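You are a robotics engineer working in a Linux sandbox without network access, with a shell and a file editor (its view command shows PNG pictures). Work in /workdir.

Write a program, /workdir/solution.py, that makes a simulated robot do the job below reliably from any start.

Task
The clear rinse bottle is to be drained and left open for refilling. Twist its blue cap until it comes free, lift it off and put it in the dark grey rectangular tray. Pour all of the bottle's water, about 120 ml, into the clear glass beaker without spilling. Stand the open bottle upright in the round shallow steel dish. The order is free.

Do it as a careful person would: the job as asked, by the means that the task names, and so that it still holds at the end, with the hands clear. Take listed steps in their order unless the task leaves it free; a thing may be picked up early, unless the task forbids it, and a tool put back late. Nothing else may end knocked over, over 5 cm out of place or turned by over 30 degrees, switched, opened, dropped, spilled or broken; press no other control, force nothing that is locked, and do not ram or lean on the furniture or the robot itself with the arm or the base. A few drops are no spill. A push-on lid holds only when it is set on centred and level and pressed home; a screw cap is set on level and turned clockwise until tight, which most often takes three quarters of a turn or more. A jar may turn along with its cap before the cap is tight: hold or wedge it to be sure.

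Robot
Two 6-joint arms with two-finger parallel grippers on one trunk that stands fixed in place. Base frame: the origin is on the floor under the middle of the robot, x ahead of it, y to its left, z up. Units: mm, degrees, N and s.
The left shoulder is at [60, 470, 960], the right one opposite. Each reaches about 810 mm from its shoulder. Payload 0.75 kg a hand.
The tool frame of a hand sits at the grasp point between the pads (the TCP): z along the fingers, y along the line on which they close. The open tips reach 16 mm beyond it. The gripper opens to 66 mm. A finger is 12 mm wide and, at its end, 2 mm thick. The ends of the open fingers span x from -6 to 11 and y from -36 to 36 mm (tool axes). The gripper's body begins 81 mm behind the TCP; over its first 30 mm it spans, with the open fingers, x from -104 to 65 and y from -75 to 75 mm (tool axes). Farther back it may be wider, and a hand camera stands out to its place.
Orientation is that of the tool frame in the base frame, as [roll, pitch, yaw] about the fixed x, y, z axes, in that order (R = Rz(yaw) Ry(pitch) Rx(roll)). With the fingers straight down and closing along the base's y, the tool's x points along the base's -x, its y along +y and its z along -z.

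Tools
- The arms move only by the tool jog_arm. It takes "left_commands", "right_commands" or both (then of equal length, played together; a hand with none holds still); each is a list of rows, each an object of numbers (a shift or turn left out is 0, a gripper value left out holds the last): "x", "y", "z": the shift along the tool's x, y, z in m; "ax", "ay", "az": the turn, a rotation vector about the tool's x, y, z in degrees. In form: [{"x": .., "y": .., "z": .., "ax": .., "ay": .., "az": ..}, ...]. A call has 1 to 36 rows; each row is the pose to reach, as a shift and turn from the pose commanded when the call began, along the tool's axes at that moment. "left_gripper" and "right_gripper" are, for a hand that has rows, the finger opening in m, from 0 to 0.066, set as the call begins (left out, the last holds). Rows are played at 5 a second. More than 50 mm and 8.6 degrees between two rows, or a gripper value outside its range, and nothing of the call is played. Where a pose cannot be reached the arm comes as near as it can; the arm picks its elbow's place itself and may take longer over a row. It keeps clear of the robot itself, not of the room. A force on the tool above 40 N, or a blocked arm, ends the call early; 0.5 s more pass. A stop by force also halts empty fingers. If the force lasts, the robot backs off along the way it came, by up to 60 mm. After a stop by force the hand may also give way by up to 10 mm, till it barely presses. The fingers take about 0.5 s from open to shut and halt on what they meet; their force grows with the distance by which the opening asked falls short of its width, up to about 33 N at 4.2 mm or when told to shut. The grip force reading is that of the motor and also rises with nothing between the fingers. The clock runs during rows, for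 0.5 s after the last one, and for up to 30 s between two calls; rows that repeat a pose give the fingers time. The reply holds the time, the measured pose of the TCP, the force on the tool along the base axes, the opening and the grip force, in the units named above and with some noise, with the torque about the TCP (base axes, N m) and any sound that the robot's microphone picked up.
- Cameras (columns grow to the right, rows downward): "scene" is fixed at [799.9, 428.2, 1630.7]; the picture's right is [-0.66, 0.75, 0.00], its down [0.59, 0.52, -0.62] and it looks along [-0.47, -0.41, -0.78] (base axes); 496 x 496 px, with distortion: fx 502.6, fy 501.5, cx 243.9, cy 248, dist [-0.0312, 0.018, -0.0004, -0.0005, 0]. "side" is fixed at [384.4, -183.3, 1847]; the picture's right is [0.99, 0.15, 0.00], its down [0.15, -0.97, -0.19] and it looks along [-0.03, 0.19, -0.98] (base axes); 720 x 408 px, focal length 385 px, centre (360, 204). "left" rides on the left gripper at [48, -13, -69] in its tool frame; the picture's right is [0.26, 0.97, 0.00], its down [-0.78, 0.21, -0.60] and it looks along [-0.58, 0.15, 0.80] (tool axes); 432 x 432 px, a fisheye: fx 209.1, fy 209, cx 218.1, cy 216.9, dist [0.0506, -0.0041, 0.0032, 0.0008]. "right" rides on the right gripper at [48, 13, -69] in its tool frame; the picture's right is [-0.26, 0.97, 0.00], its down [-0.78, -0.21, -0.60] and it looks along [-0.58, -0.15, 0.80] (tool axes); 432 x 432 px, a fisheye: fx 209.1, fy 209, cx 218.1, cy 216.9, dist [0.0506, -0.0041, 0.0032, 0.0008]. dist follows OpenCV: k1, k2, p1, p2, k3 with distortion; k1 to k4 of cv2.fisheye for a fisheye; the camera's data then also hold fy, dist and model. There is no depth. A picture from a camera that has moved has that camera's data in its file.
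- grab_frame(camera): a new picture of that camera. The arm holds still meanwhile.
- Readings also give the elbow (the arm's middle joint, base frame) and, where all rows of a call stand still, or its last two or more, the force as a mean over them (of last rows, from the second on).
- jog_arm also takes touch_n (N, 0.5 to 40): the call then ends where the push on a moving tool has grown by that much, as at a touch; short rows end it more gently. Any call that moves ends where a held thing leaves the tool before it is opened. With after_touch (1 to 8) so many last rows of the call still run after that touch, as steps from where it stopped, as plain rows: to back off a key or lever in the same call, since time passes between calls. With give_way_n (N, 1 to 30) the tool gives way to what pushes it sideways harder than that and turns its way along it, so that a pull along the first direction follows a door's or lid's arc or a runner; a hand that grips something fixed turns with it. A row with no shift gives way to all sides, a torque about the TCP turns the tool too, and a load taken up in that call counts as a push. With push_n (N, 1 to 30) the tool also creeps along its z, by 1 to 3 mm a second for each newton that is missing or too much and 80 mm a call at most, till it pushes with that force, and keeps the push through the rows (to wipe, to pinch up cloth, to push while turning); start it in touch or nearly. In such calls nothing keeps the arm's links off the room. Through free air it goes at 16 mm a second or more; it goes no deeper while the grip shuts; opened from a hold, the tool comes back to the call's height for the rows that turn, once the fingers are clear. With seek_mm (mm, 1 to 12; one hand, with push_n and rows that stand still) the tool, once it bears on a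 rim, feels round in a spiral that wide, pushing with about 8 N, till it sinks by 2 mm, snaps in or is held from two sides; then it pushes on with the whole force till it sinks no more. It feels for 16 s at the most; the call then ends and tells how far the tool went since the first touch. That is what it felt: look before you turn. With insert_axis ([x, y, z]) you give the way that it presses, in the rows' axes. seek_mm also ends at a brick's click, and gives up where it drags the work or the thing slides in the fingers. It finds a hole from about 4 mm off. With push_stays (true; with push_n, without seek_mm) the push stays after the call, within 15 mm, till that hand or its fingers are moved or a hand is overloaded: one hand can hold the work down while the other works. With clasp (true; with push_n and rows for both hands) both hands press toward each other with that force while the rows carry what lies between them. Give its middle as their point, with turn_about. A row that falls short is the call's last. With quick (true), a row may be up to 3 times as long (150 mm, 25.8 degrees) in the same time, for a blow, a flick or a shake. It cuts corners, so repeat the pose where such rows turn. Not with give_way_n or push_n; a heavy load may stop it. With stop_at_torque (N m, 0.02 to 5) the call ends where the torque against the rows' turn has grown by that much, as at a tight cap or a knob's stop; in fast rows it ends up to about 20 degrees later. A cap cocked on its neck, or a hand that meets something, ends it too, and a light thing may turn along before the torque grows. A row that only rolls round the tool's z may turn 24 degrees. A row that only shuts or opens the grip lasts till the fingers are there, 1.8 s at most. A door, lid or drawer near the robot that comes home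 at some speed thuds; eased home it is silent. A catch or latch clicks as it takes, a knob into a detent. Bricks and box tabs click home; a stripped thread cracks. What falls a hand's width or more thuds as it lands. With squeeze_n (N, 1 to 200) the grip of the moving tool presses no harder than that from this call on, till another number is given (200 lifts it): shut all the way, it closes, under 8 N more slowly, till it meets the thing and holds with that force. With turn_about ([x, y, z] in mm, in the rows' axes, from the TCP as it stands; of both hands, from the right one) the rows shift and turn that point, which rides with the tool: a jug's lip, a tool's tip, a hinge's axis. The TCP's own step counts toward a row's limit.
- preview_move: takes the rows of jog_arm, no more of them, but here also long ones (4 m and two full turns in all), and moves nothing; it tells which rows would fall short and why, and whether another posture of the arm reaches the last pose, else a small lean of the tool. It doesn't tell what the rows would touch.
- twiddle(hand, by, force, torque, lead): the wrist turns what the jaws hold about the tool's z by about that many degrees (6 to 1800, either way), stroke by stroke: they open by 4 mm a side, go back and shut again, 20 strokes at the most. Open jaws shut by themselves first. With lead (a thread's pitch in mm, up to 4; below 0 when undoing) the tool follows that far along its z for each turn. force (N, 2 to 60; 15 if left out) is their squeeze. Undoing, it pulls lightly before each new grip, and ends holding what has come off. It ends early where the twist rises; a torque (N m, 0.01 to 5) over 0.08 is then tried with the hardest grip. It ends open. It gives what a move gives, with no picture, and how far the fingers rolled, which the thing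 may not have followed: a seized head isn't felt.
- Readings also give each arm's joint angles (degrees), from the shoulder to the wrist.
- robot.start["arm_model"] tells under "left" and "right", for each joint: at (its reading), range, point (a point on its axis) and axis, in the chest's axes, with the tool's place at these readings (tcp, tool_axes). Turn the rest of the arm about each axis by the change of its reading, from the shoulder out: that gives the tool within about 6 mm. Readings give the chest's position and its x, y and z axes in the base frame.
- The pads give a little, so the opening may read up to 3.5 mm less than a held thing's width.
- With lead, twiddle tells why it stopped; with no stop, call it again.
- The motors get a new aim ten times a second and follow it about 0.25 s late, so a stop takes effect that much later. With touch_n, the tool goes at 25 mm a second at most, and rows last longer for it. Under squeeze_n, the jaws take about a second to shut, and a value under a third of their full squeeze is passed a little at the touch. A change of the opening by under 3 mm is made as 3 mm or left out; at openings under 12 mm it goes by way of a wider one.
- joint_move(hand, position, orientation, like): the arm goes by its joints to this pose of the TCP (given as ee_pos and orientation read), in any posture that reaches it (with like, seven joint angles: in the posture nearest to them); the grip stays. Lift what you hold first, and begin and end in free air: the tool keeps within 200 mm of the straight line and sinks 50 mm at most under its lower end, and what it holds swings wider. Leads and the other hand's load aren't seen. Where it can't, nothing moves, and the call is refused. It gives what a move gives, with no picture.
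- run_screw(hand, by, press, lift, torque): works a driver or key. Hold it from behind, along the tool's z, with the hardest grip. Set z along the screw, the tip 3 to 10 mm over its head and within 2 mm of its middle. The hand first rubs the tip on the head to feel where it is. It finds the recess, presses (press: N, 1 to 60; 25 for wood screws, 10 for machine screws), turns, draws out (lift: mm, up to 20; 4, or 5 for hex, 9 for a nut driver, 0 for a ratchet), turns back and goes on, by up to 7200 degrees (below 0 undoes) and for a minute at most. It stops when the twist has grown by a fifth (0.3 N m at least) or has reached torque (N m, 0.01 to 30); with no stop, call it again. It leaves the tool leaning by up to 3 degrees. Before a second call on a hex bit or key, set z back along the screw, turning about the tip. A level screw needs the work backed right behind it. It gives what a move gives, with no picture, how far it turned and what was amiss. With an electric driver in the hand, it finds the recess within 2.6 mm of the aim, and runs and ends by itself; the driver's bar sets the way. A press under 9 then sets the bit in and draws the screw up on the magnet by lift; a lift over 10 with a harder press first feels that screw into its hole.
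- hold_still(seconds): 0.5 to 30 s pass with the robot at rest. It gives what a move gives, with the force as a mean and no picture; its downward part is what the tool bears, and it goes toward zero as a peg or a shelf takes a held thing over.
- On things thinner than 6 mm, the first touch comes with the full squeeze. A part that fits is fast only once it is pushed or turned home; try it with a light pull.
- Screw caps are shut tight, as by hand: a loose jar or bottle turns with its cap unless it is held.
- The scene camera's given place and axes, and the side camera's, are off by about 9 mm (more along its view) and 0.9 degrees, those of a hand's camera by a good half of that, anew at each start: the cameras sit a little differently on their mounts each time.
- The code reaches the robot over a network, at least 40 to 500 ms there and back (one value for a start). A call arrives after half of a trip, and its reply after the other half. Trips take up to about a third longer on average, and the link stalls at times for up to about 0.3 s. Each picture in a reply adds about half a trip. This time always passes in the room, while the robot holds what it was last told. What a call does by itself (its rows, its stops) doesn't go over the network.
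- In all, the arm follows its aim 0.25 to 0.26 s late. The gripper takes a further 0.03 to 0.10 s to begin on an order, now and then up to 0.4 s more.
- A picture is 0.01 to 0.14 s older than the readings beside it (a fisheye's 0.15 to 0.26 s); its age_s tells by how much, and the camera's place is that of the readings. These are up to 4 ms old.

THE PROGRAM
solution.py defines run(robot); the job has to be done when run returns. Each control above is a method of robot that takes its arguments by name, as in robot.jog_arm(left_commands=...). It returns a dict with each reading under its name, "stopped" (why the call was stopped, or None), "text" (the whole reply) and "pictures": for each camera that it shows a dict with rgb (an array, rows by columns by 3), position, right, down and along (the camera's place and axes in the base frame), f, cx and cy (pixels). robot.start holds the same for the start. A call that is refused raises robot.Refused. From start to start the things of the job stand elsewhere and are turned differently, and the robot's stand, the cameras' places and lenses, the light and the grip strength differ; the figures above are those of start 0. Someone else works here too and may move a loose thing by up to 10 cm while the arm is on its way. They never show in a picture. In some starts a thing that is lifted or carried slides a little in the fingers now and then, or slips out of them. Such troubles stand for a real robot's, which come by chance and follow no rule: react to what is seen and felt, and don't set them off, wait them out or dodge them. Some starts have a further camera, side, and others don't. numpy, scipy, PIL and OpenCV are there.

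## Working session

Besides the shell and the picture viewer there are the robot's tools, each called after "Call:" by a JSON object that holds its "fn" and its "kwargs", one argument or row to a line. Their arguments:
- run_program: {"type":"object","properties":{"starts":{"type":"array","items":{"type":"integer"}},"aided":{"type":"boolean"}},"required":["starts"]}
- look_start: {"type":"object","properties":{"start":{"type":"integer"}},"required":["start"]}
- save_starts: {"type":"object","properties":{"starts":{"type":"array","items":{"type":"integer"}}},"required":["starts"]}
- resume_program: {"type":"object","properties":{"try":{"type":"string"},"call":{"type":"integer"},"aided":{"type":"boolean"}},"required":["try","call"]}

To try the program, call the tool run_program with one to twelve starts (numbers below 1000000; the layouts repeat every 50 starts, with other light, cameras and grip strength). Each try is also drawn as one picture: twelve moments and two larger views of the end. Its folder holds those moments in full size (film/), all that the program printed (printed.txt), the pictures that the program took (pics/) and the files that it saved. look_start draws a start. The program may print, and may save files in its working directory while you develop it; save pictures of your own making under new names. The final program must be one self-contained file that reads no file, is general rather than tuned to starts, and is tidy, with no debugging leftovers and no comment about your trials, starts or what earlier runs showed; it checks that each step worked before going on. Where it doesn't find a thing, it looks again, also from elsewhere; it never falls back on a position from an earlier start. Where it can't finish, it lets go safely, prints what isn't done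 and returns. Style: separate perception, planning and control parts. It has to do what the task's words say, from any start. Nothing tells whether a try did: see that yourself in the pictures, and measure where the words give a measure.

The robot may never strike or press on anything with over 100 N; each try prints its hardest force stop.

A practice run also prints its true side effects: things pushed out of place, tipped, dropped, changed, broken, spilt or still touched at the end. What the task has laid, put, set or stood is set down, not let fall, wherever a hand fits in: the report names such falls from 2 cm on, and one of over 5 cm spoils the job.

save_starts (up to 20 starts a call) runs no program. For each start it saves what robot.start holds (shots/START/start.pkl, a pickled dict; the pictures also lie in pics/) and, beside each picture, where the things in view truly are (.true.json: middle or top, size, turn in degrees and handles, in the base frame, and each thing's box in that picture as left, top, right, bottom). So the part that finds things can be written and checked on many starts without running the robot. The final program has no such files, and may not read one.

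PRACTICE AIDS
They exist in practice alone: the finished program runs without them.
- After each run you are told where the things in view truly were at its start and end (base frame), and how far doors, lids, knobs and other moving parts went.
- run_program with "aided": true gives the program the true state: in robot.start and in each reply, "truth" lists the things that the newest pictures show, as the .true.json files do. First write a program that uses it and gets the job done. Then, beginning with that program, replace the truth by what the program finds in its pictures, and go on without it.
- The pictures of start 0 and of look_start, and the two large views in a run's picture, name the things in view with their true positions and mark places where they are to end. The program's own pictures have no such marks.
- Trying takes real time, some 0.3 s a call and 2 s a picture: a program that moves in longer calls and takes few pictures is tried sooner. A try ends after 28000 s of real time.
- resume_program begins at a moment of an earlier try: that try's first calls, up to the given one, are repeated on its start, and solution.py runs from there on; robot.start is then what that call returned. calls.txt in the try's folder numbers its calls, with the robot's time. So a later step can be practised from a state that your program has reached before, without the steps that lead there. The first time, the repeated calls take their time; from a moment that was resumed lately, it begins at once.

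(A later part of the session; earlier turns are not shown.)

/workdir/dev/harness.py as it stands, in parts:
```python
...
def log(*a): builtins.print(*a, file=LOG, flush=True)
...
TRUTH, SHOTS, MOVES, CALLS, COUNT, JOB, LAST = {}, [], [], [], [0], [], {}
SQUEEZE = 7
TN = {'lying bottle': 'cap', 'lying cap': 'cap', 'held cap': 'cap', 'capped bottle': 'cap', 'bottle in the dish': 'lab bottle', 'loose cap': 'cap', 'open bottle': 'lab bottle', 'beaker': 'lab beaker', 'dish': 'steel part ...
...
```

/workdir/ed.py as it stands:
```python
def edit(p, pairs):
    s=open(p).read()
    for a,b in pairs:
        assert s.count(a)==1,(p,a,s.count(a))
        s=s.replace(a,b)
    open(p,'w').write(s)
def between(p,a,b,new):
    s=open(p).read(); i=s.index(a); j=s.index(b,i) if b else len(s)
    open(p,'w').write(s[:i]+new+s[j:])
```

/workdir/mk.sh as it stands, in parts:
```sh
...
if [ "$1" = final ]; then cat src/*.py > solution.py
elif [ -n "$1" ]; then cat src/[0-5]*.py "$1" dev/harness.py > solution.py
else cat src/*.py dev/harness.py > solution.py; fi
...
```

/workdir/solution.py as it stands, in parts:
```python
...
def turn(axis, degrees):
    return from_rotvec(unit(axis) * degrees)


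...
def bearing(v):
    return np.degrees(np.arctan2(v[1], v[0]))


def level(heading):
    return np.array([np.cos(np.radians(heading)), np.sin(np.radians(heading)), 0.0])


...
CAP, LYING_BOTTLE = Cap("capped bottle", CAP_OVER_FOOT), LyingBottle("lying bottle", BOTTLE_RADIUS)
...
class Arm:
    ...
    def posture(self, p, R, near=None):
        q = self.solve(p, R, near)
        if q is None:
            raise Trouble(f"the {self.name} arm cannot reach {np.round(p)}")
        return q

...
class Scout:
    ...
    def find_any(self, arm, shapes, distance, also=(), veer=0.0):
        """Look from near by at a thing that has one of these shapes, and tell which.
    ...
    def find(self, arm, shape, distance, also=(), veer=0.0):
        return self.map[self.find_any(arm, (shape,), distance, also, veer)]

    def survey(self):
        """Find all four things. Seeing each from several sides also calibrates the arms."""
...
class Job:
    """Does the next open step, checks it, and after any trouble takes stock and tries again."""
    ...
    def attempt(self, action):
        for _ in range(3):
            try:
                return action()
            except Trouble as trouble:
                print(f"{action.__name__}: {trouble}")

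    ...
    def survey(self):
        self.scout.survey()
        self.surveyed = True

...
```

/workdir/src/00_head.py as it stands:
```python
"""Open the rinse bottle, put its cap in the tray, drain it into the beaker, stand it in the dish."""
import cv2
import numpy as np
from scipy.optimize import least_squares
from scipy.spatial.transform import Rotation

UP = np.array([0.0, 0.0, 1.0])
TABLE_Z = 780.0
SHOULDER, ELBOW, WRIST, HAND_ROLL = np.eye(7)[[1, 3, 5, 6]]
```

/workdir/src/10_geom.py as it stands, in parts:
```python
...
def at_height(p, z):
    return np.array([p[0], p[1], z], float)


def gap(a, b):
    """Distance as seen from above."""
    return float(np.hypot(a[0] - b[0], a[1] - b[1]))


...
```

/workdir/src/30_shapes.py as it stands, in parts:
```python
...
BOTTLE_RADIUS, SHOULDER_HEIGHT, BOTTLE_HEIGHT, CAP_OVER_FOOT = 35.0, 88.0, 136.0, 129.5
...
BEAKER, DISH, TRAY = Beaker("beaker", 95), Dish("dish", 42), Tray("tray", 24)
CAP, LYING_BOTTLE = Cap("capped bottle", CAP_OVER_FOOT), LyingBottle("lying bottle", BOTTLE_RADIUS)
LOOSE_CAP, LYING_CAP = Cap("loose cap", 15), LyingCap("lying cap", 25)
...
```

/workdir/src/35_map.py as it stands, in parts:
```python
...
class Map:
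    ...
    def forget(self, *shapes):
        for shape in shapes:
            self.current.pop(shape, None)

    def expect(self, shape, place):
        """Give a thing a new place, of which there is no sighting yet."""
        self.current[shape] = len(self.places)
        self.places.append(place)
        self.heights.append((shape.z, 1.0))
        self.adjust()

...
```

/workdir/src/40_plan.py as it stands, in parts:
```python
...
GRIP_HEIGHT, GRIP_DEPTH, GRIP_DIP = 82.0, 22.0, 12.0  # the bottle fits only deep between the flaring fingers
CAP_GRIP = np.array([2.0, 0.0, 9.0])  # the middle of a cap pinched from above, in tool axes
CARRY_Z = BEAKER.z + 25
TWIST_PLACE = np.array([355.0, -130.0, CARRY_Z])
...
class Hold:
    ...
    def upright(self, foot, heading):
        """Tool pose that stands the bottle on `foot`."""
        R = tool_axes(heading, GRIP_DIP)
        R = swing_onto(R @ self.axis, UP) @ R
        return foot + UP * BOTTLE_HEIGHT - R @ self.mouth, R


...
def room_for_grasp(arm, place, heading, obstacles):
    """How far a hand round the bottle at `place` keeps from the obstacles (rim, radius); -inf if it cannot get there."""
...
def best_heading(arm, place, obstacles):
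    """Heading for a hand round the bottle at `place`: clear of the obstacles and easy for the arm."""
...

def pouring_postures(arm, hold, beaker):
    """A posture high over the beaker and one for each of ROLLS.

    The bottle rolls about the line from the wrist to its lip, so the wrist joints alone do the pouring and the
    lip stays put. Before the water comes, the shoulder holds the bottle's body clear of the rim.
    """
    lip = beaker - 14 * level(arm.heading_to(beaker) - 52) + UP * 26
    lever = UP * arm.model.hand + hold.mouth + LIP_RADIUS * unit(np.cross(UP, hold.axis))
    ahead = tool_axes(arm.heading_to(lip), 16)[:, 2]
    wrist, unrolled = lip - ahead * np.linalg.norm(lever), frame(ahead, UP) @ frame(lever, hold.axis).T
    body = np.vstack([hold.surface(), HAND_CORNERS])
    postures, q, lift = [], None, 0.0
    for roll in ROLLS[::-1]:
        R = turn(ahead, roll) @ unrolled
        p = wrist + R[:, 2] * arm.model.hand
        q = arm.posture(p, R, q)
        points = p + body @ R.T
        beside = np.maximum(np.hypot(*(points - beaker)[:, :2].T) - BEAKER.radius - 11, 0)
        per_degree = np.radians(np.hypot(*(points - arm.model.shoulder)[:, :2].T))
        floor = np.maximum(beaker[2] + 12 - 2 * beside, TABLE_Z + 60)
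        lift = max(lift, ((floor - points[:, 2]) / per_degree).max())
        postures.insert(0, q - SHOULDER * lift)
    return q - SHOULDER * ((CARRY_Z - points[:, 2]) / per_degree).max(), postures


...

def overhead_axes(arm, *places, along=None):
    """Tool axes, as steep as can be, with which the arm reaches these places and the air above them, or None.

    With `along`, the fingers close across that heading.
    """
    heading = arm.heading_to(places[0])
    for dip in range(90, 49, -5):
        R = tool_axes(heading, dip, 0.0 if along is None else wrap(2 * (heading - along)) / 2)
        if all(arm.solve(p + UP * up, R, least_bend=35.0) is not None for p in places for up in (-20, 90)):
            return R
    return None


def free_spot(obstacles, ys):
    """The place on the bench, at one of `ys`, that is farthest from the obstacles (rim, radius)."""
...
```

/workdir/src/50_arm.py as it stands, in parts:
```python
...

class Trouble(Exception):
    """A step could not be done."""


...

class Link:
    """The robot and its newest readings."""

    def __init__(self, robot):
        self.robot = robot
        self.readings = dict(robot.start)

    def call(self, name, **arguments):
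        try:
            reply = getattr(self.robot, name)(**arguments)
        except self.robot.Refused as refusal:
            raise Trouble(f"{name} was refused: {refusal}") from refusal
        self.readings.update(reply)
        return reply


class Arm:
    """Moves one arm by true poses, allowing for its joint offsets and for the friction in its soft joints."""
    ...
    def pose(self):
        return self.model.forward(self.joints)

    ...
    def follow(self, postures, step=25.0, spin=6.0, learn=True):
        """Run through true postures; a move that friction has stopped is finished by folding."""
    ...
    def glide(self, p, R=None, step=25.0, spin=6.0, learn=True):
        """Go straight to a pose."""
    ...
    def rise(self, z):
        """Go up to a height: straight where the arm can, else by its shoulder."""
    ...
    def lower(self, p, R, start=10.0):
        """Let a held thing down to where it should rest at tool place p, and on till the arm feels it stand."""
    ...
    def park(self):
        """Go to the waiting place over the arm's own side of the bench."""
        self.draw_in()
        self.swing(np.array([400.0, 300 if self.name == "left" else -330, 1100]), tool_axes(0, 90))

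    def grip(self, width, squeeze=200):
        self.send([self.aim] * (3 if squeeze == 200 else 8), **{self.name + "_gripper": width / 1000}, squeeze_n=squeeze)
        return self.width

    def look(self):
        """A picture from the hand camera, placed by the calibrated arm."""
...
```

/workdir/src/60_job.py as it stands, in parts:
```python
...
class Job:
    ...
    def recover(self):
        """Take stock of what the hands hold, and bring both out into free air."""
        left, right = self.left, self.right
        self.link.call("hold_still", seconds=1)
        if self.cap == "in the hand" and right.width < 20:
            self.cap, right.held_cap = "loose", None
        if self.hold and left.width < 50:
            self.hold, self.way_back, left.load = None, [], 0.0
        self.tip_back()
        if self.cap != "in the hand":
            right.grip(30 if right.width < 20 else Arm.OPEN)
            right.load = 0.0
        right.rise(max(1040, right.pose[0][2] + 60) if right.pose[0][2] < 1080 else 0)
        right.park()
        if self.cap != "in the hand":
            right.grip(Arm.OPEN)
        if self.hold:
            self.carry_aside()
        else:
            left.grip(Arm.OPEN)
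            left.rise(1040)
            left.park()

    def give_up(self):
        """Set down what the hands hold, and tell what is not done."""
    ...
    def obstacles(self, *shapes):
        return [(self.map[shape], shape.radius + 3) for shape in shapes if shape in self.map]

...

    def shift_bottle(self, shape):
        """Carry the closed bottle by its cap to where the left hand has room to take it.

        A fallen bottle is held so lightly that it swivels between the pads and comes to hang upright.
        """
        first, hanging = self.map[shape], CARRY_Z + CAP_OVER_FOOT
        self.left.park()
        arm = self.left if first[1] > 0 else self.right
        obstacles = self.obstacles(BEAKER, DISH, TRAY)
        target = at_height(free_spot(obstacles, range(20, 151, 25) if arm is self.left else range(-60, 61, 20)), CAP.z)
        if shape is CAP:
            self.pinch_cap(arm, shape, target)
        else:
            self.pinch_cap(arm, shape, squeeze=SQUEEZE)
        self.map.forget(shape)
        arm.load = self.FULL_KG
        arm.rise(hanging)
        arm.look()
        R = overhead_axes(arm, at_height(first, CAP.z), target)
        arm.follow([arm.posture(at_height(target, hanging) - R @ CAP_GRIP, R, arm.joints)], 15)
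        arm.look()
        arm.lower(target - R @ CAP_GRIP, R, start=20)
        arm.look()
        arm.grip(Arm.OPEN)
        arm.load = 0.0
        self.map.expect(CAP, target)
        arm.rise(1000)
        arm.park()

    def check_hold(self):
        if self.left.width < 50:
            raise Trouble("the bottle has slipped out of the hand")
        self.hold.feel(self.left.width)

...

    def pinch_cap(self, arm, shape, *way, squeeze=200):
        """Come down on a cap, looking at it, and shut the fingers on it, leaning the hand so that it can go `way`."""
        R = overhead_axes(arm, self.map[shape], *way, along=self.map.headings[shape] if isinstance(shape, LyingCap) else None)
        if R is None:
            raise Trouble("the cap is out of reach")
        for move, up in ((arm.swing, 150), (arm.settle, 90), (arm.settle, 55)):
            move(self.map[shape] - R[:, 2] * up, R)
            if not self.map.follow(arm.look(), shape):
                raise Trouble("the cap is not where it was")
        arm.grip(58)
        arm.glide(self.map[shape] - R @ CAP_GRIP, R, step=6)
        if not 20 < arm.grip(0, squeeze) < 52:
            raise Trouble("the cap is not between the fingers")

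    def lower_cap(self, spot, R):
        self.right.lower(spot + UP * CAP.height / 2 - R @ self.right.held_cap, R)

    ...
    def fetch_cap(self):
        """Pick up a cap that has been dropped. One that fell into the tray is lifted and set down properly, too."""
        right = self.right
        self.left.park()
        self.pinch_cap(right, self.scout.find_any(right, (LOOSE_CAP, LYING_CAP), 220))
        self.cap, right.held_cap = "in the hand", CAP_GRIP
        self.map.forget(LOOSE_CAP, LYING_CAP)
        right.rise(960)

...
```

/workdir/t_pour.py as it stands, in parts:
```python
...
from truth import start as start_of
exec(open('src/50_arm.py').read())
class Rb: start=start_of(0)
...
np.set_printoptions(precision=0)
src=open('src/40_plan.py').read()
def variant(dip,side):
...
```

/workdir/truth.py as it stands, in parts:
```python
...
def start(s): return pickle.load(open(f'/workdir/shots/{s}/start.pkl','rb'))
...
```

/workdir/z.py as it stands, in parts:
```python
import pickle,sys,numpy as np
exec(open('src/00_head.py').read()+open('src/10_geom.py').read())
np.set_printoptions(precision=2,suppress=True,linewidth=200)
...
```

```bash
cd /workdir; sed -n '/STEP shift_bottle/,/STEP unscrew/p' runs/027_start21/log.txt | grep -v "  miss\|seen\|follow" | sed 's/  */ /g; s/ q\[[^]]*\]//' | grep -v "^#.* l n\|grab_fr" | cut -c1-150 | head -100
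```

```text
STEP shift_bottle 26 159.0
# 28 joint_move 166.2 r n0 p[370.9 -81.4 972.0] F[-14.8 -15.8 -5.0] w66.1 g0.1 
# 30 jog_arm 169.5 r n8 p[375.3 -84.0 904.5] F[-7.0 -8.0 -3.8] w66.1 g0.1 
# 32 jog_arm 172.1 r n6 p[375.1 -82.5 868.7] F[9.5 10.9 2.2] w66.1 g0.1 
 TRUTH 32 lab beaker table [452. -86. 827.] -> table [458. -85. 827.] tilt 0 w 65.8 66.1
# 34 jog_arm 174.1 r n3 p[374.8 -82.9 868.6] F[-2.7 -3.4 -3.4] w58.1 g0.1 
# 35 jog_arm 177.9 r n14 p[374.7 -83.1 823.1] F[5.2 6.3 0.4] w58.1 g0.1 
 TRUTH 35 lab beaker table [458. -85. 827.] -> table [473. -83. 828.] tilt 0 w 65.8 58.1
# 36 jog_arm 181.1 r n8 p[374.8 -82.6 823.3] F[-0.7 0.0 -0.4] w45.8 g7.8 
# 37 jog_arm 183.9 r n27 p[376.6 -80.2 873.0] F[0.4 0.4 0.4] w25.9 g0.0 NOTE ['stopped in row 7 (right hand): the held thing left the tool; the comman
 TRUTH 37 lab bottle table [393. -26. 815.] -> table [402. -28. 815.] tilt 90 w 65.8 25.9
# 38 joint_move 184.9 r n0 p[376.1 -80.4 873.1] F[-3.0 -3.4 -5.0] w11.9 g0.1 
PRINT 38 take_bottle: the right arm was stopped in row 7 (right hand): the held thing left the tool
STEP recover 38 184.9
# 39 hold_still 186.6 
# 40 jog_arm 188.2 r n3 p[376.2 -80.5 873.9] F[-5.6 -6.3 -6.3] w30.1 g0.1 
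# 41 jog_arm 193.5 r n22 p[375.5 -81.3 1039.8] F[-13.7 -16.7 -11.9] w30.1 g0.1 
 FOLD 41 right 38 9.0 [ 0. -15.4 0. 24.8 0. -9.4 0. ]
# 42 jog_arm 196.1 r n8 p[348.8 -113.6 1104.4] F[-7.1 -7.8 -9.5] w30.1 g0.0 
# 43 jog_arm 198.5 r n8 p[356.6 -104.0 1037.9] F[3.3 2.3 -1.9] w30.1 g0.0 
# 44 jog_arm 200.9 r n8 p[330.0 -135.5 1099.1] F[-2.3 -1.8 -3.4] w30.1 g0.1 
# 45 jog_arm 203.3 r n8 p[334.5 -129.8 1036.2] F[-4.0 -4.9 -6.1] w30.1 g0.1 
# 46 joint_move 204.8 r n0 p[400.2 -319.8 1094.2] F[16.2 6.6 6.4] w30.1 g0.2 
# 47 jog_arm 206.4 r n3 p[399.6 -320.8 1094.0] F[10.7 4.1 1.6] w66.1 g0.0 
STEP take_bottle 49 208.8
STEP shift_bottle 53 215.8
# 55 joint_move 222.8 r n0 p[379.6 -85.2 971.6] F[-14.1 -17.6 -4.3] w66.1 g0.0 
# 57 jog_arm 225.8 r n8 p[380.2 -84.1 902.1] F[-6.7 -8.4 -5.1] w66.1 g0.1 
# 58 jog_arm 227.6 r n5 p[381.5 -82.6 902.3] F[10.0 10.5 1.1] w66.1 g0.0 
# 60 jog_arm 230.3 r n6 p[380.6 -84.5 868.3] F[-4.5 -5.3 -3.5] w66.1 g0.1 
# 62 jog_arm 232.6 r n3 p[380.9 -84.2 868.4] F[4.4 4.6 -0.3] w58.1 g0.1 
# 63 jog_arm 236.5 r n14 p[382.9 -82.5 823.0] F[0.4 0.6 -0.4] w58.1 g0.1 
 TRUTH 63 lab beaker table [473. -83. 828.] -> table [481. -83. 827.] tilt 0 w 65.8 58.1
# 64 jog_arm 239.6 r n8 p[383.0 -82.2 823.0] F[4.0 4.7 0.1] w47.2 g6.6 
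# 65 jog_arm 246.0 r n27 p[381.9 -81.8 1031.1] F[-14.2 -16.3 -15.1] w45.1 g4.2 
 TRUTH 65 lab bottle table [402. -28. 815.] -> table [383. -84. 955.] tilt 3 w 65.8 45.1
 TRUTH 65 cap right [2.5 3.7 9.4] -> right [-3.2 4.5 16.1] tilt 3 w 65.8 45.1
# 67 jog_arm 250.7 r n17 p[354.7 61.6 1036.8] F[6.0 13.3 0.1] w45.1 g5.2 
 TRUTH 67 lab bottle table [383. -84. 955.] -> table [369. 79. 964.] tilt 14 w 65.8 45.1
 TRUTH 67 cap right [-3.2 4.5 16.1] -> right [ 1.6 4.8 18.1] tilt 14 w 65.8 45.1
# 69 jog_arm 252.5 r n18 p[354.4 60.9 1029.2] F[-15.7 -27.6 -15.6] w45.1 g4.5 NOTE ['stopped in row 3 (right hand): the force on the tool passed its l
 TRUTH 69 lab bottle table [369. 79. 964.] -> table [366. 76. 956.] tilt 10 w 65.8 45.1
# 70 joint_move 253.6 r n0 p[353.9 60.4 1031.1] F[-10.6 -19.4 -14.9] w45.1 g4.9 
 TRUTH 70 lab bottle table [366. 76. 956.] -> table [365. 74. 958.] tilt 9 w 65.8 45.1
PRINT 70 take_bottle: the right arm was stopped in row 3 (right hand): the force on the tool passed its limit at 40 N (the readings are from after the
STEP recover 70 253.6
# 71 hold_still 255.3 
# 72 jog_arm 256.9 r n3 p[354.2 60.7 1033.0] F[-4.6 -7.8 -7.3] w66.1 g0.1 NOTE ['heard: thud']
 TRUTH 72 lab bottle table [365. 74. 958.] -> table [437. 159. 815.] tilt 90 w 65.8 66.1
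# 73 jog_arm 260.1 r n12 p[350.2 53.3 1098.5] F[-5.9 -12.1 -9.3] w66.1 g0.0 
 FOLD 73 right 30 9.0 [ 0. -20.3 0. 32.8 0. -12.4 0. ]
# 74 jog_arm 262.6 r n8 p[331.5 17.8 1156.3] F[7.1 14.2 10.5] w66.1 g0.1 
# 75 jog_arm 265.0 r n8 p[339.5 33.6 1101.5] F[2.6 4.6 2.1] w66.1 g0.1 
# 76 jog_arm 267.4 r n8 p[319.4 -3.5 1157.7] F[0.3 0.5 -0.8] w66.1 g0.0 
# 77 jog_arm 269.8 r n8 p[326.8 10.5 1101.2] F[1.6 4.3 1.7] w66.1 g0.1 
# 78 jog_arm 272.3 r n8 p[307.9 -23.2 1149.9] F[5.2 9.1 7.1] w66.1 g0.0 
# 79 jog_arm 274.7 r n8 p[312.9 -17.2 1093.2] F[-1.4 -3.5 -5.1] w66.1 g0.0 
# 80 joint_move 276.5 r n0 p[400.9 -320.7 1094.7] F[16.4 6.8 6.2] w66.1 g0.0 
# 81 jog_arm 277.8 r n3 p[400.4 -321.6 1094.4] F[16.5 7.5 5.6] w66.1 g0.0 
STEP take_bottle 83 280.2
STEP shift_bottle 87 285.5
 TRUTH 96 lab bottle table [437. 159. 815.] -> left [65.5 -1.7 9.5] tilt 90 w 57.7 66.1
 TRUTH 98 lab bottle left [65.5 -1.7 9.5] -> table [475. 201. 956.] tilt 1 w 45.1 66.1
 TRUTH 100 lab bottle table [475. 201. 956.] -> table [357. 94. 965.] tilt 1 w 45.1 66.1
 TRUTH 102 lab bottle table [357. 94. 965.] -> table [357. 94. 863.] tilt 1 w 45.1 66.1
 TRUTH 103 lab bottle table [357. 94. 863.] -> table [357. 94. 858.] tilt 1 w 45.1 66.1
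 TRUTH 104 lab bottle table [357. 94. 858.] -> table [356. 94. 848.] tilt 0 w 45.1 66.1
 TRUTH 105 lab bottle table [356. 94. 848.] -> left [ 6.4 -1.7 74. ] tilt 0 w 45.1 66.1
 TRUTH 107 lab bottle left [ 6.4 -1.7 74. ] -> table [357. 93. 848.] tilt 0 w 66.1 66.1
 FOLD 108 left 54 9.0 [ 0. -5.5 0. 8.9 0. -3.4 0. ]
STEP take_bottle 111 339.6
 confirm blue 1.0
 TRUTH 124 lab bottle table [357. 93. 848.] -> left [ 14.1 -0. -15.1] tilt 0 w 62.3 66.1
STEP unscrew 125 369.3
```

```bash
cd /workdir; python3 - <<'E'
from ed import *
edit('src/40_plan.py',[("def pouring_postures",'''def roomy_spot(arm, place, obstacles):
    """The nearest place with room for the arm's grasp to which the bottle can go straight, low over the bench."""
    def clearance(p):
        return min([gap(p, rim) - radius for rim, radius in obstacles] + [BOTTLE_RADIUS + 8])

    def cost(spot):
        squeezed = clearance(place) - min(map(clearance, np.linspace(place, spot, 12)))
        room = room_for_grasp(arm, spot, best_heading(arm, spot, obstacles), obstacles)
        return gap(spot, place) + 20 * max(0, 16 - room) + 100 * squeezed

    return min((np.array([x, y, CAP.z]) for x in range(330, 451, 40) for y in range(-80, 321, 40)), key=cost)


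def pouring_postures'''),
("CAP_GRIP = np.array([2.0, 0.0, 9.0])  # the middle of a cap pinched from above, in tool axes\n",
 "CAP_GRIP, DEEP_CAP_GRIP = np.array([[2.0, 0.0, 9.0], [2.0, 0.0, 2.0]])  # the middle of a pinched cap, in tool axes\n"),
('''def overhead_axes(arm, *places, along=None):
    """Tool axes, as steep as can be, with which the arm reaches these places and the air above them, or None.''',
'''def overhead_axes(arm, *places, along=None):
    """Tool axes, as steep as can be, with which the arm reaches these places and the air above them.'''),
("""            return R
    return None


def free_spot""","""            return R
    raise Trouble(f"the {arm.name} arm cannot reach {np.round(places[0])} from above")


def free_spot"""),
])
between('src/50_arm.py','class Trouble','class Link','')
edit('src/00_head.py',[("np.eye(7)[[1, 3, 5, 6]]\n",'''np.eye(7)[[1, 3, 5, 6]]


class Trouble(Exception):
    """A step could not be done."""


class ForceStop(Trouble):
    """The robot ended a move at its force limit."""


class Blocked(Trouble):
    """A held thing met something before it was down."""
''')])
between('src/60_job.py','    def shift_bottle','    def check_hold','''    def shift_bottle(self, shape):
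        """Carry the closed bottle by its cap, just clear of the bench, to where the left hand has room to take it.

        It is held so lightly that it swivels between the pads, so a fallen bottle comes to hang upright.
        """
        first = at_height(self.map[shape], CAP.z)
        target = roomy_spot(self.left, first, self.obstacles(BEAKER, DISH, TRAY))
        arm = self.left if first[1] + target[1] > 0 else self.right
        R = overhead_axes(arm, target, first)
        self.left.park()
        self.pinch_cap(arm, shape, DEEP_CAP_GRIP, squeeze=SQUEEZE)
        self.map.forget(shape)
        arm.load = self.FULL_KG
        arm.glide(at_height(arm.pose[0], CAP.z + 20), step=8, learn=False)
        arm.look()
        arm.glide(target + UP * 20 - R @ DEEP_CAP_GRIP, R, step=8, spin=4)
        arm.look()
        arm.lower(target - R @ DEEP_CAP_GRIP, R)
        arm.look()
        arm.grip(Arm.OPEN)
        arm.load = 0.0
        self.map.expect(CAP, target)
        arm.rise(1000)
        arm.park()

''')
between('src/60_job.py','    def pinch_cap','    def lower_cap','''    def pinch_cap(self, arm, shape, grip, squeeze=200):
        """Come down on a cap, looking at it all the way, and shut the fingers on it."""
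        R = overhead_axes(arm, self.map[shape], along=self.map.headings[shape] if isinstance(shape, LyingCap) else None)
        for move, up in ((arm.swing, 150), (arm.settle, 90), (arm.settle, 60)):
            move(self.map[shape] - R[:, 2] * up, R)
            if not self.map.follow(arm.look(), shape):
                raise Trouble("the cap is not where it was")
        arm.grip(58)
        arm.glide(self.map[shape] - R @ grip, R, step=6)
        if not 20 < arm.grip(0, squeeze) < 52:
            raise Trouble("the cap is not between the fingers")

''')
edit('src/60_job.py',[("(LOOSE_CAP, LYING_CAP), 220))","(LOOSE_CAP, LYING_CAP), 220), CAP_GRIP)"),
("""            if R is None:
                raise Trouble("the tray is out of reach")
""",""),
("""        if R is None:
            raise Trouble("the beaker is out of reach")
""",""),
("""            left.grip(Arm.OPEN)
            left.rise(1040)
            left.park()
""","""            left.grip(Arm.OPEN)
            left.load = 0.0
            left.rise(1040)
            left.park()
"""),
("self.hold, self.way_back, left.load = None, [], 0.0","self.hold, self.way_back = None, []"),
])
edit('dev/harness.py',[("SQUEEZE = 7","SQUEEZE = 15")])
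E
./mk.sh
```

```text
1789 solution.py
```

Call:
{"fn": "resume_program", "kwargs": {
  "try": "024_start21",
  "call": 67,
  "aided": true
}}

```text
start 21: the program ran to its end; ended at 594 s after 192 calls; force stops 0; side effects: none; picture: runs/028_start21/film.png
truly, at the start (base frame, mm): lab bottle middle [431.0, 61.0, 848.0], turned 107.0 degrees; cap middle [431.0, 61.0, 909.0], turned 107.0 degrees; cap tray top [355.0, -370.0, 784.0], turned -104.0 degrees; lab beaker middle [448.0, -75.0, 827.0], turned 135.0 degrees; nut dish top [428.0, 342.0, 794.0], turned 178.0 degrees; steel parts dish middle [428.0, 342.0, 801.0], turned 178.0 degrees; cap tray middle [355.0, -370.0, 792.0], turned -104.0 degrees
truly, at the end (base frame, mm): lab bottle middle [432.0, 333.0, 862.0], turned 109.0 degrees; cap middle [361.0, -367.0, 797.0], turned 53.0 degrees; cap tray top [356.0, -370.0, 784.0], turned -104.0 degrees; lab beaker middle [467.0, -68.0, 827.0], turned 143.0 degrees; nut dish top [428.0, 342.0, 794.0], turned 178.0 degrees; steel parts dish middle [428.0, 342.0, 801.0], turned 178.0 degrees; suspension bush middle [600.0, 360.0, 800.0], turned -90.0 degrees; cap tray middle [356.0, -370.0, 792.0], turned -104.0 degrees; suspension bush middle [600.0, 425.0, 800.0], turned -90.0 degrees; felt wiping block middle [590.0, 240.0, 789.0], turned -80.0 degrees; suspension bush middle [600.0, 490.0, 800.0], turned -90.0 degrees; nut driver middle [580.0, -250.0, 795.0], turned -82.0 degrees; left bench drawer middle [429.0, 350.0, 673.0], slid to 0.0 (shut 0.0, open 340.0); parts scale tare button middle [744.0, 355.0, 799.0], slid to -0.0 (shut 0.0, open 2.0); scan button middle [610.0, -545.0, 819.0], slid to -0.0 (shut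 0.0, open 3.0); barcode scanner middle [610.0, -520.0, 798.0], turned -90.0 degrees
truly, parts that move: scan button slides from 0 (shut) to 3 (open) mm: -0 at the start, -0 to -0 on the way, -0 at the end; left bench drawer slides from 0 (shut) to 340 (open) mm: 0 at the start, 0 to 0 on the way, 0 at the end; right bench drawer slides from 0 (shut) to 340 (open) mm: 0 at the start, 0 to 0 on the way, 0 at the end; parts scale tare button slides from 0 (shut) to 2 (open) mm: -0 at the start, -0 to -0 on the way, -0 at the end
pour: the beaker is not where it was
Done: the cap is in the tray, the water in the beaker and the open bottle in the dish.
```

```bash
cd /workdir; sed -n '/STEP shift_bottle/,/STEP unscrew/p' runs/028_start21/log.txt | grep -v "  miss\|seen" | sed 's/  */ /g; s/ q\[[^]]*\]//' | grep -v "^#.* l n\|grab_fr" | cut -c1-130 | head -40; grep "STEP\|PRINT\|TRUTH.*beaker\|seen.*beaker" runs/028_start21/log.txt | sed 's/  */ /g' | cut -c1-130 | tail -32
```

```text
STEP shift_bottle 20 154.5
# 22 joint_move 165.0 r n0 p[370.7 -86.7 972.5] F[-14.8 -15.7 -4.6] w66.1 g0.1 
 follow lying bottle [ 2.3 0.2 -2.5] q0.79 shown1.00
# 24 jog_arm 168.0 r n8 p[373.9 -83.5 906.1] F[-11.7 -13.5 -4.1] w66.1 g0.1 
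# 25 jog_arm 169.8 r n5 p[374.0 -83.6 900.9] F[0.5 0.3 -3.2] w66.1 g0.1 
# 26 jog_arm 171.7 r n5 p[373.6 -83.1 903.3] F[0.6 0.4 -2.6] w66.1 g0.0 
 follow lying bottle [-0.2 1.1 0.3] q0.83 shown1.00
# 28 jog_arm 174.3 r n6 p[374.0 -83.9 874.7] F[1.1 1.7 -0.9] w66.1 g0.1 
 follow lying bottle [-0.7 -0.1 0.7] q0.84 shown1.00
# 30 jog_arm 176.6 r n3 p[374.6 -83.0 874.7] F[9.2 11.4 2.1] w58.1 g0.0 
# 31 jog_arm 181.0 r n17 p[375.0 -83.2 814.1] F[4.7 4.8 -1.5] w58.1 g0.0 
 TRUTH 31 lab beaker table [452. -86. 827.] -> table [474. -84. 827.] tilt 0 w 65.8 58.1
# 32 jog_arm 184.2 r n8 p[375.0 -83.0 814.2] F[6.3 5.8 0.3] w43.8 g13.2 
# 33 jog_arm 189.9 r n23 p[374.6 -82.4 928.7] F[-3.4 -3.0 -7.7] w44.1 g13.1 
 TRUTH 33 lab bottle table [393. -26. 815.] -> table [381. -73. 864.] tilt 0 w 65.8 44.1
 TRUTH 33 cap right [-1.3 9.2 0.5] -> right [-13.6 8.9 6.2] tilt 0 w 65.8 44.1
# 35 jog_arm 193.4 r n11 p[361.9 -72.0 930.6] F[-8.0 -8.8 -10.3] w43.8 g12.2 
 TRUTH 35 lab bottle table [381. -73. 864.] -> table [370. -64. 866.] tilt 0 w 65.8 43.8
# 37 jog_arm 196.3 r n6 p[362.0 -72.7 919.8] F[-7.8 -7.7 -10.5] w43.8 g16.0 
 TRUTH 37 lab bottle table [370. -64. 866.] -> table [370. -65. 855.] tilt 0 w 65.8 43.8
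# 38 jog_arm 198.1 r n5 p[363.0 -72.3 913.5] F[-10.5 -13.4 -8.7] w43.8 g16.3 
 TRUTH 38 lab bottle table [370. -65. 855.] -> table [371. -64. 849.] tilt 1 w 65.8 43.8
# 39 jog_arm 200.0 r n5 p[364.0 -70.8 913.2] F[4.6 6.1 -1.3] w43.8 g16.4 
# 41 jog_arm 202.1 r n3 p[364.0 -70.9 913.2] F[4.0 3.8 -0.7] w65.5 g0.1 
# 42 jog_arm 205.8 r n14 p[364.5 -70.0 999.8] F[0.6 -0.3 -0.2] w65.5 g0.1 
 FOLD 42 right 47 9.0 [ 0. -9.9 0. 15.9 0. -6. 0. ]
# 43 jog_arm 208.1 r n7 p[350.4 -87.5 1043.8] F[10.2 14.4 8.7] w65.5 g0.2 
# 44 jog_arm 210.3 r n7 p[352.7 -85.9 1000.2] F[12.8 14.0 5.2] w65.5 g0.0 
# 45 jog_arm 212.6 r n7 p[338.6 -104.7 1044.6] F[5.3 5.7 2.2] w65.5 g0.0 
# 46 jog_arm 214.8 r n7 p[337.5 -104.0 1000.4] F[1.2 0.3 -1.8] w65.5 g0.1 
# 47 joint_move 216.4 r n0 p[399.6 -317.1 1095.5] F[16.7 7.2 6.3] w65.5 g0.1 
STEP take_bottle 47 216.4
 confirm blue 1.0
 TRUTH 63 lab bottle table [371. -64. 849.] -> left [ 11.5 3. -14.9] tilt 0 w 61.6 65.5
STEP unscrew 64 253.0
STEP survey 0 120.3
 seen 6 beaker [430.3 -83.2 876.6] q0.98 shown1.00 sur 0.7 inf NEW -> [430.7 -82. 875. ] err [-21.3 4. ]
 seen 11 beaker [461.2 -87.2 873.4] q0.90 shown1.00 sur 0.8 1.1 -> [460. -87.4 875. ] err [ 8. -1.4]
 seen 13 beaker [460.2 -92.9 875. ] q0.90 shown1.00 sur 0.0 0.5 -> [460.1 -92.7 875. ] err [ 8.1 -6.7]
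STEP take_bottle 16 145.8
STEP shift_bottle 20 154.5
 TRUTH 31 lab beaker table [452. -86. 827.] -> table [474. -84. 827.] tilt 0 w 65.8 58.1
STEP take_bottle 47 216.4
 seen 49 beaker [463.3 -79.4 874.4] q0.68 shown1.00 sur 0.9 4.0 -> [460. -79.7 875.2] err [-14. 4.3]
STEP unscrew 64 253.0
STEP stow_cap 102 361.0
STEP pour 117 395.7
 seen 121 beaker [472.4 -84.4 883.1] q0.90 shown1.00 sur 2.4 8.6 NEW -> [478.2 -80. 875.4] err [4.2 4. ]
PRINT 121 pour: the beaker is not where it was
STEP recover 121 407.6
STEP pour 128 430.1
 seen 132 beaker [474.8 -81.9 875.5] q0.88 shown1.00 sur 0.2 0.7 -> [475.2 -81.7 875.5] err [1.2 2.3]
STEP move_beaker 132 435.6
 seen 134 beaker [472.9 -82.8 875.1] q0.90 shown0.98 sur 0.0 0.7 -> [473.3 -82.6 875.5] err [-0.7 1.4]
 TRUTH 140 lab beaker table [474. -84. 827.] -> table [475. -84. 835.] tilt 2 w 61.6 4.9
 TRUTH 141 lab beaker table [475. -84. 835.] -> table [466. -71. 836.] tilt 2 w 61.6 4.9
 TRUTH 142 lab beaker table [466. -71. 836.] -> table [466. -73. 831.] tilt 2 w 61.6 4.9
 TRUTH 144 lab beaker table [466. -73. 831.] -> table [465. -72. 828.] tilt 2 w 61.6 4.9
 TRUTH 146 lab beaker table [465. -72. 828.] -> table [467. -68. 827.] tilt 0 w 61.6 5.2
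 seen 155 beaker [465.1 -67.2 876. ] q0.90 shown1.00 sur 0.3 0.3 -> [465.4 -66.9 875.1] err [-1.6 1.1]
STEP pour 156 485.2
 seen 160 beaker [462. -68.6 878.7] q0.82 shown1.00 sur 1.1 1.2 -> [464.2 -67.1 875.3] err [-2.8 0.9]
 seen 162 beaker [463.8 -71.2 878.4] q0.88 shown1.00 sur 0.9 0.9 -> [465.8 -69.2 875.5] err [-1.2 -1.2]
 seen 164 beaker [463.6 -70.7 878.9] q0.83 shown1.00 sur 1.0 1.1 -> [465.4 -69.6 875.6] err [-1.6 -1.6]
STEP stand_bottle 177 557.9
STEP return_beaker 191 590.8
PRINT 192 Done: the cap is in the tray, the water in the beaker and the open bottle in the dish.
```

```bash
cd /workdir; cat > dev/x20.py <<'E'

def run(robot):
    job = Job(robot); job.survey(); m = job.map
    rng = np.random.default_rng(int(abs(robot.start["left_ee_pos"][0]) * 10))
    for k in range(3):
        cap = job.scout.find(job.left, CAP, 220)
        obstacles = job.obstacles(BEAKER, DISH, TRAY)
        for _ in range(300):
            h = rng.uniform(-180, 180); end = cap + level(h) * 165
            if 300 < end[0] < 500 and all(gap(cap + level(h) * s, rim) - r > 36 for rim, r in obstacles for s in (60, 100, 140, 165)): break
        else: log("PRINT no room"); return
        arm = job.left if cap[1] + end[1] > 0 else job.right
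        job.left.park()
        R = overhead_axes(arm, cap, at_height(end, 815), along=h)
        for move, up in ((arm.swing, 120), (arm.settle, 60)):
            move(m[CAP] - R[:, 2] * up, R); m.follow(arm.look(), CAP)
        cap = m[CAP]; arm.glide(cap - R @ DEEP_CAP_GRIP, R, step=8); arm.grip(0, 10)
        path = []
        for a in np.arange(85, 4, -5.0):
            ahead, up, _ = turn(UP, a) @ [129.5, 35, 0]
            path.append(arm.posture(at_height(cap + level(h) * (35 + ahead), 778 + up) - R @ DEEP_CAP_GRIP, R, arm.joints))
        try: arm.follow(path, 10, learn=False)
        except Trouble as t: log("PRINT laying", t)
        arm.grip(66); arm.rise(1000); arm.park()
        log("PRINT laid", round(h), arm.name, TRUTH["cap"]["centre"], TRUTH["cap"]["tilt"])
        for _ in range(3):
            try:
                shape = job.scout.find_any(job.left, (CAP, LYING_BOTTLE), 220, (BEAKER,), veer=20)
                log("PRINT found", shape.name, round(m.headings[shape]), round(bearing(np.subtract(TRUTH["cap"]["centre"], TRUTH["lab bottle"]["centre"]))))
                if shape is CAP and k != 2: break
                job.shift_bottle(shape)
                log("PRINT stood", TRUTH["lab bottle"]["centre"], TRUTH["lab bottle"]["tilt"], m[CAP])
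                if shape is CAP: break
            except Trouble as t:
                log("PRINT trouble", t); job.attempt(job.recover)
E
cat src/*.py dev/x20.py dev/harness.py > solution.py; python3 -m py_compile solution.py
```

```text
(no output)
```

Call:
{"fn": "run_program", "kwargs": {
  "starts": [1,2,3,4],
  "aided": true
}}

```text
start 1: the program ran to its end; ended at 218 s after 116 calls; force stops 3, the hardest at 40 N; side effects: none; picture: runs/029_start1/film.png
truly, at the start (base frame, mm): lab bottle middle [358.0, 122.0, 848.0], turned 95.0 degrees; cap middle [358.0, 122.0, 909.0], turned 95.0 degrees; cap tray top [366.0, -388.0, 784.0], turned 93.0 degrees; lab beaker middle [380.0, -57.0, 827.0], turned -54.0 degrees; nut dish top [397.0, 331.0, 794.0], turned -176.0 degrees; steel parts dish middle [397.0, 331.0, 801.0], turned -176.0 degrees; cap tray middle [366.0, -388.0, 792.0], turned 93.0 degrees; index card middle [610.0, -30.0, 781.0], turned -87.0 degrees
truly, at the end (base frame, mm): lab bottle middle [456.0, 74.0, 848.0], turned 79.0 degrees; cap middle [456.0, 74.0, 909.0], turned 79.0 degrees; cap tray top [366.0, -388.0, 784.0], turned 93.0 degrees; lab beaker middle [380.0, -57.0, 827.0], turned -54.0 degrees; nut dish top [397.0, 331.0, 794.0], turned -176.0 degrees; steel parts dish middle [397.0, 331.0, 801.0], turned -176.0 degrees; cap tray middle [366.0, -388.0, 792.0], turned 93.0 degrees; suspension bush middle [600.0, 360.0, 800.0], turned -90.0 degrees; felt wiping block middle [590.0, 240.0, 789.0], turned -80.0 degrees; nut driver middle [580.0, -250.0, 795.0], turned -82.0 degrees; suspension bush middle [600.0, 425.0, 800.0], turned -90.0 degrees; suspension bush middle [600.0, 490.0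, 800.0], turned -90.0 degrees; scan button middle [610.0, -545.0, 819.0], slid to -0.0 (shut 0.0, open 3.0); barcode scanner middle [610.0, -520.0, 798.0], turned -90.0 degrees; left bench drawer middle [429.0, 350.0, 673.0], slid to 0.0 (shut 0.0, open 340.0); torch middle [710.0, -250.0, 802.0], turned -96.0 degrees
truly, parts that move: scan button slides from 0 (shut) to 3 (open) mm: -0 at the start, -0 to -0 on the way, -0 at the end; right bench drawer slides from 0 (shut) to 340 (open) mm: 0 at the start, 0 to 0 on the way, 0 at the end; left bench drawer slides from 0 (shut) to 340 (open) mm: 0 at the start, 0 to 0 on the way, 0 at the end; parts scale tare button slides from 0 (shut) to 2 (open) mm: -0 at the start, -0 to -0 on the way, -0 at the end

start 2: the program ran to its end; ended at 198 s after 101 calls; force stops 3, the hardest at 44 N; side effects: none; picture: runs/029_start2/film.png
truly, at the start (base frame, mm): lab bottle middle [476.0, 5.0, 848.0], turned 1.0 degrees; cap middle [476.0, 5.0, 909.0], turned 1.0 degrees; cap tray top [470.0, -357.0, 784.0], turned 87.0 degrees; lab beaker middle [436.0, -105.0, 827.0], turned 91.0 degrees; nut dish top [402.0, 303.0, 794.0], turned 16.0 degrees; steel parts dish middle [402.0, 303.0, 801.0], turned 16.0 degrees; cap tray middle [470.0, -357.0, 792.0], turned 87.0 degrees; nut driver middle [630.0, -250.0, 795.0], turned -82.0 degrees; right bench drawer middle [479.0, -250.0, 673.0], slid to 0.0 (shut 0.0, open 340.0)
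truly, at the end (base frame, mm): lab bottle middle [336.0, -76.0, 848.0], turned 10.0 degrees; cap middle [336.0, -76.0, 909.0], turned 10.0 degrees; cap tray top [470.0, -357.0, 784.0], turned 87.0 degrees; lab beaker middle [436.0, -105.0, 827.0], turned 91.0 degrees; nut dish top [402.0, 303.0, 794.0], turned 16.0 degrees; steel parts dish middle [402.0, 303.0, 801.0], turned 16.0 degrees; cap tray middle [470.0, -357.0, 792.0], turned 87.0 degrees; nut driver middle [630.0, -250.0, 795.0], turned -82.0 degrees; suspension bush middle [650.0, 360.0, 800.0], turned -90.0 degrees; felt wiping block middle [640.0, 240.0, 789.0], turned -80.0 degrees; suspension bush middle [650.0, 425.0, 800.0], turned -90.0 degrees; suspension bush middle [650.0, 490.0, 800.0], turned -90.0 degrees; scan button middle [660.0, -545.0, 819.0], slid to -0.0 (shut 0.0, open 3.0); right bench drawer middle [479.0, -250.0, 673.0], slid to 0.0 (shut 0.0, open 340.0); left bench drawer middle [479.0, 350.0, 673.0], slid to 0.0 (shut 0.0, open 340.0); barcode scanner middle [660.0, -520.0, 798.0], turned -90.0 degrees
truly, parts that move: right bench drawer slides from 0 (shut) to 340 (open) mm: 0 at the start, 0 to 0 on the way, 0 at the end; scan button slides from 0 (shut) to 3 (open) mm: -0 at the start, -0 to -0 on the way, -0 at the end; left bench drawer slides from 0 (shut) to 340 (open) mm: 0 at the start, 0 to 0 on the way, 0 at the end; parts scale tare button slides from 0 (shut) to 2 (open) mm: -0 at the start, -0 to -0 on the way, -0 at the end

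start 3: the program ran to its end; ended at 255 s after 134 calls; force stops 2, the hardest at 40 N; side effects: none; picture: runs/029_start3/film.png
truly, at the start (base frame, mm): lab bottle middle [415.0, 86.0, 848.0], turned -10.0 degrees; cap middle [415.0, 86.0, 909.0], turned -10.0 degrees; cap tray top [381.0, -330.0, 784.0], turned -78.0 degrees; lab beaker middle [509.0, -79.0, 827.0], turned -174.0 degrees; nut dish top [340.0, 291.0, 794.0], turned 173.0 degrees; steel parts dish middle [340.0, 291.0, 801.0], turned 173.0 degrees; cap tray middle [381.0, -330.0, 792.0], turned -78.0 degrees; felt wiping block middle [590.0, 240.0, 789.0], turned -80.0 degrees
truly, at the end (base frame, mm): lab bottle middle [381.0, -44.0, 848.0], turned -6.0 degrees; cap middle [381.0, -44.0, 909.0], turned -6.0 degrees; cap tray top [381.0, -330.0, 784.0], turned -78.0 degrees; lab beaker middle [509.0, -79.0, 827.0], turned -174.0 degrees; nut dish top [340.0, 291.0, 794.0], turned 173.0 degrees; cap tray middle [381.0, -330.0, 792.0], turned -78.0 degrees; steel parts dish middle [340.0, 291.0, 801.0], turned 173.0 degrees; suspension bush middle [600.0, 360.0, 800.0], turned -90.0 degrees; nut driver middle [580.0, -250.0, 795.0], turned -82.0 degrees; felt wiping block middle [590.0, 240.0, 789.0], turned -80.0 degrees; suspension bush middle [600.0, 425.0, 800.0], turned -90.0 degrees; suspension bush middle [600.0, 490.0, 800.0], turned -90.0 degrees; barcode scanner middle [610.0, -519.0, 798.0], turned -90.0 degrees; torch middle [710.0, -250.0, 802.0], turned -96.0 degrees; left bench drawer middle [429.0, 350.0, 673.0], slid to 0.0 (shut 0.0, open 340.0); right bench drawer middle [429.0, -250.0, 673.0], slid to 0.0 (shut 0.0, open 340.0)
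truly, parts that move: right bench drawer slides from 0 (shut) to 340 (open) mm: 0 at the start, 0 to 0 on the way, 0 at the end; left bench drawer slides from 0 (shut) to 340 (open) mm: 0 at the start, 0 to 0 on the way, 0 at the end; scan button slides from 0 (shut) to 3 (open) mm: -0 at the start, -0 to -0 on the way, -0 at the end; parts scale tare button slides from 0 (shut) to 2 (open) mm: -0 at the start, -0 to -0 on the way, -0 at the end

start 4: the program ran to its end; ended at 350 s after 153 calls; force stops 0; side effects: water jug tipped; picture: runs/029_start4/film.png
truly, at the start (base frame, mm): lab bottle middle [446.0, 65.0, 848.0], turned 158.0 degrees; cap middle [446.0, 65.0, 909.0], turned 158.0 degrees; cap tray top [405.0, -329.0, 784.0], turned 95.0 degrees; lab beaker middle [385.0, -79.0, 827.0], turned -37.0 degrees; nut dish top [468.0, 234.0, 794.0], turned -102.0 degrees; steel parts dish middle [468.0, 234.0, 801.0], turned -102.0 degrees; cap tray middle [405.0, -329.0, 792.0], turned 95.0 degrees; felt wiping block middle [640.0, 190.0, 789.0], turned -80.0 degrees
truly, at the end (base frame, mm): lab bottle middle [464.0, -32.0, 815.0], turned -158.0 degrees; cap middle [487.0, -89.0, 815.0], turned -158.0 degrees; cap tray top [405.0, -329.0, 784.0], turned 95.0 degrees; lab beaker middle [361.0, -71.0, 827.0], turned -50.0 degrees; nut dish top [468.0, 234.0, 794.0], turned -102.0 degrees; cap tray middle [405.0, -329.0, 792.0], turned 95.0 degrees; steel parts dish middle [468.0, 234.0, 801.0], turned -102.0 degrees; felt wiping block middle [640.0, 190.0, 789.0], turned -80.0 degrees; nut driver middle [630.0, -300.0, 795.0], turned -82.0 degrees; index card middle [660.0, -80.0, 781.0], turned -87.0 degrees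; suspension bush middle [650.0, 310.0, 800.0], turned -90.0 degrees; right bench drawer middle [479.0, -300.0, 673.0], slid to 0.0 (shut 0.0, open 340.0)
truly, parts that move: right bench drawer slides from 0 (shut) to 340 (open) mm: 0 at the start, 0 to 0 on the way, 0 at the end; left bench drawer slides from 0 (shut) to 340 (open) mm: 0 at the start, 0 to 0 on the way, 0 at the end; scan button slides from 0 (shut) to 3 (open) mm: -0 at the start, -0 to -0 on the way, -0 at the end; parts scale tare button slides from 0 (shut) to 2 (open) mm: -0 at the start, -0 to -0 on the way, -0 at the end; press ram slides from 0 (shut) to 58 (open) mm: -0 at the start, -0 to -0 on the way, -0 at the end; press lever turns from 0 (shut) to 110 (open) degrees: -0 at the start, -0 to -0 on the way, -0 at the end
^^^^^
  File "solution.py", line 1217, in find_any
    raise Trouble(f"the {shapes[0].name} was not found")
<run_path>.Trouble: the capped bottle was not found
```

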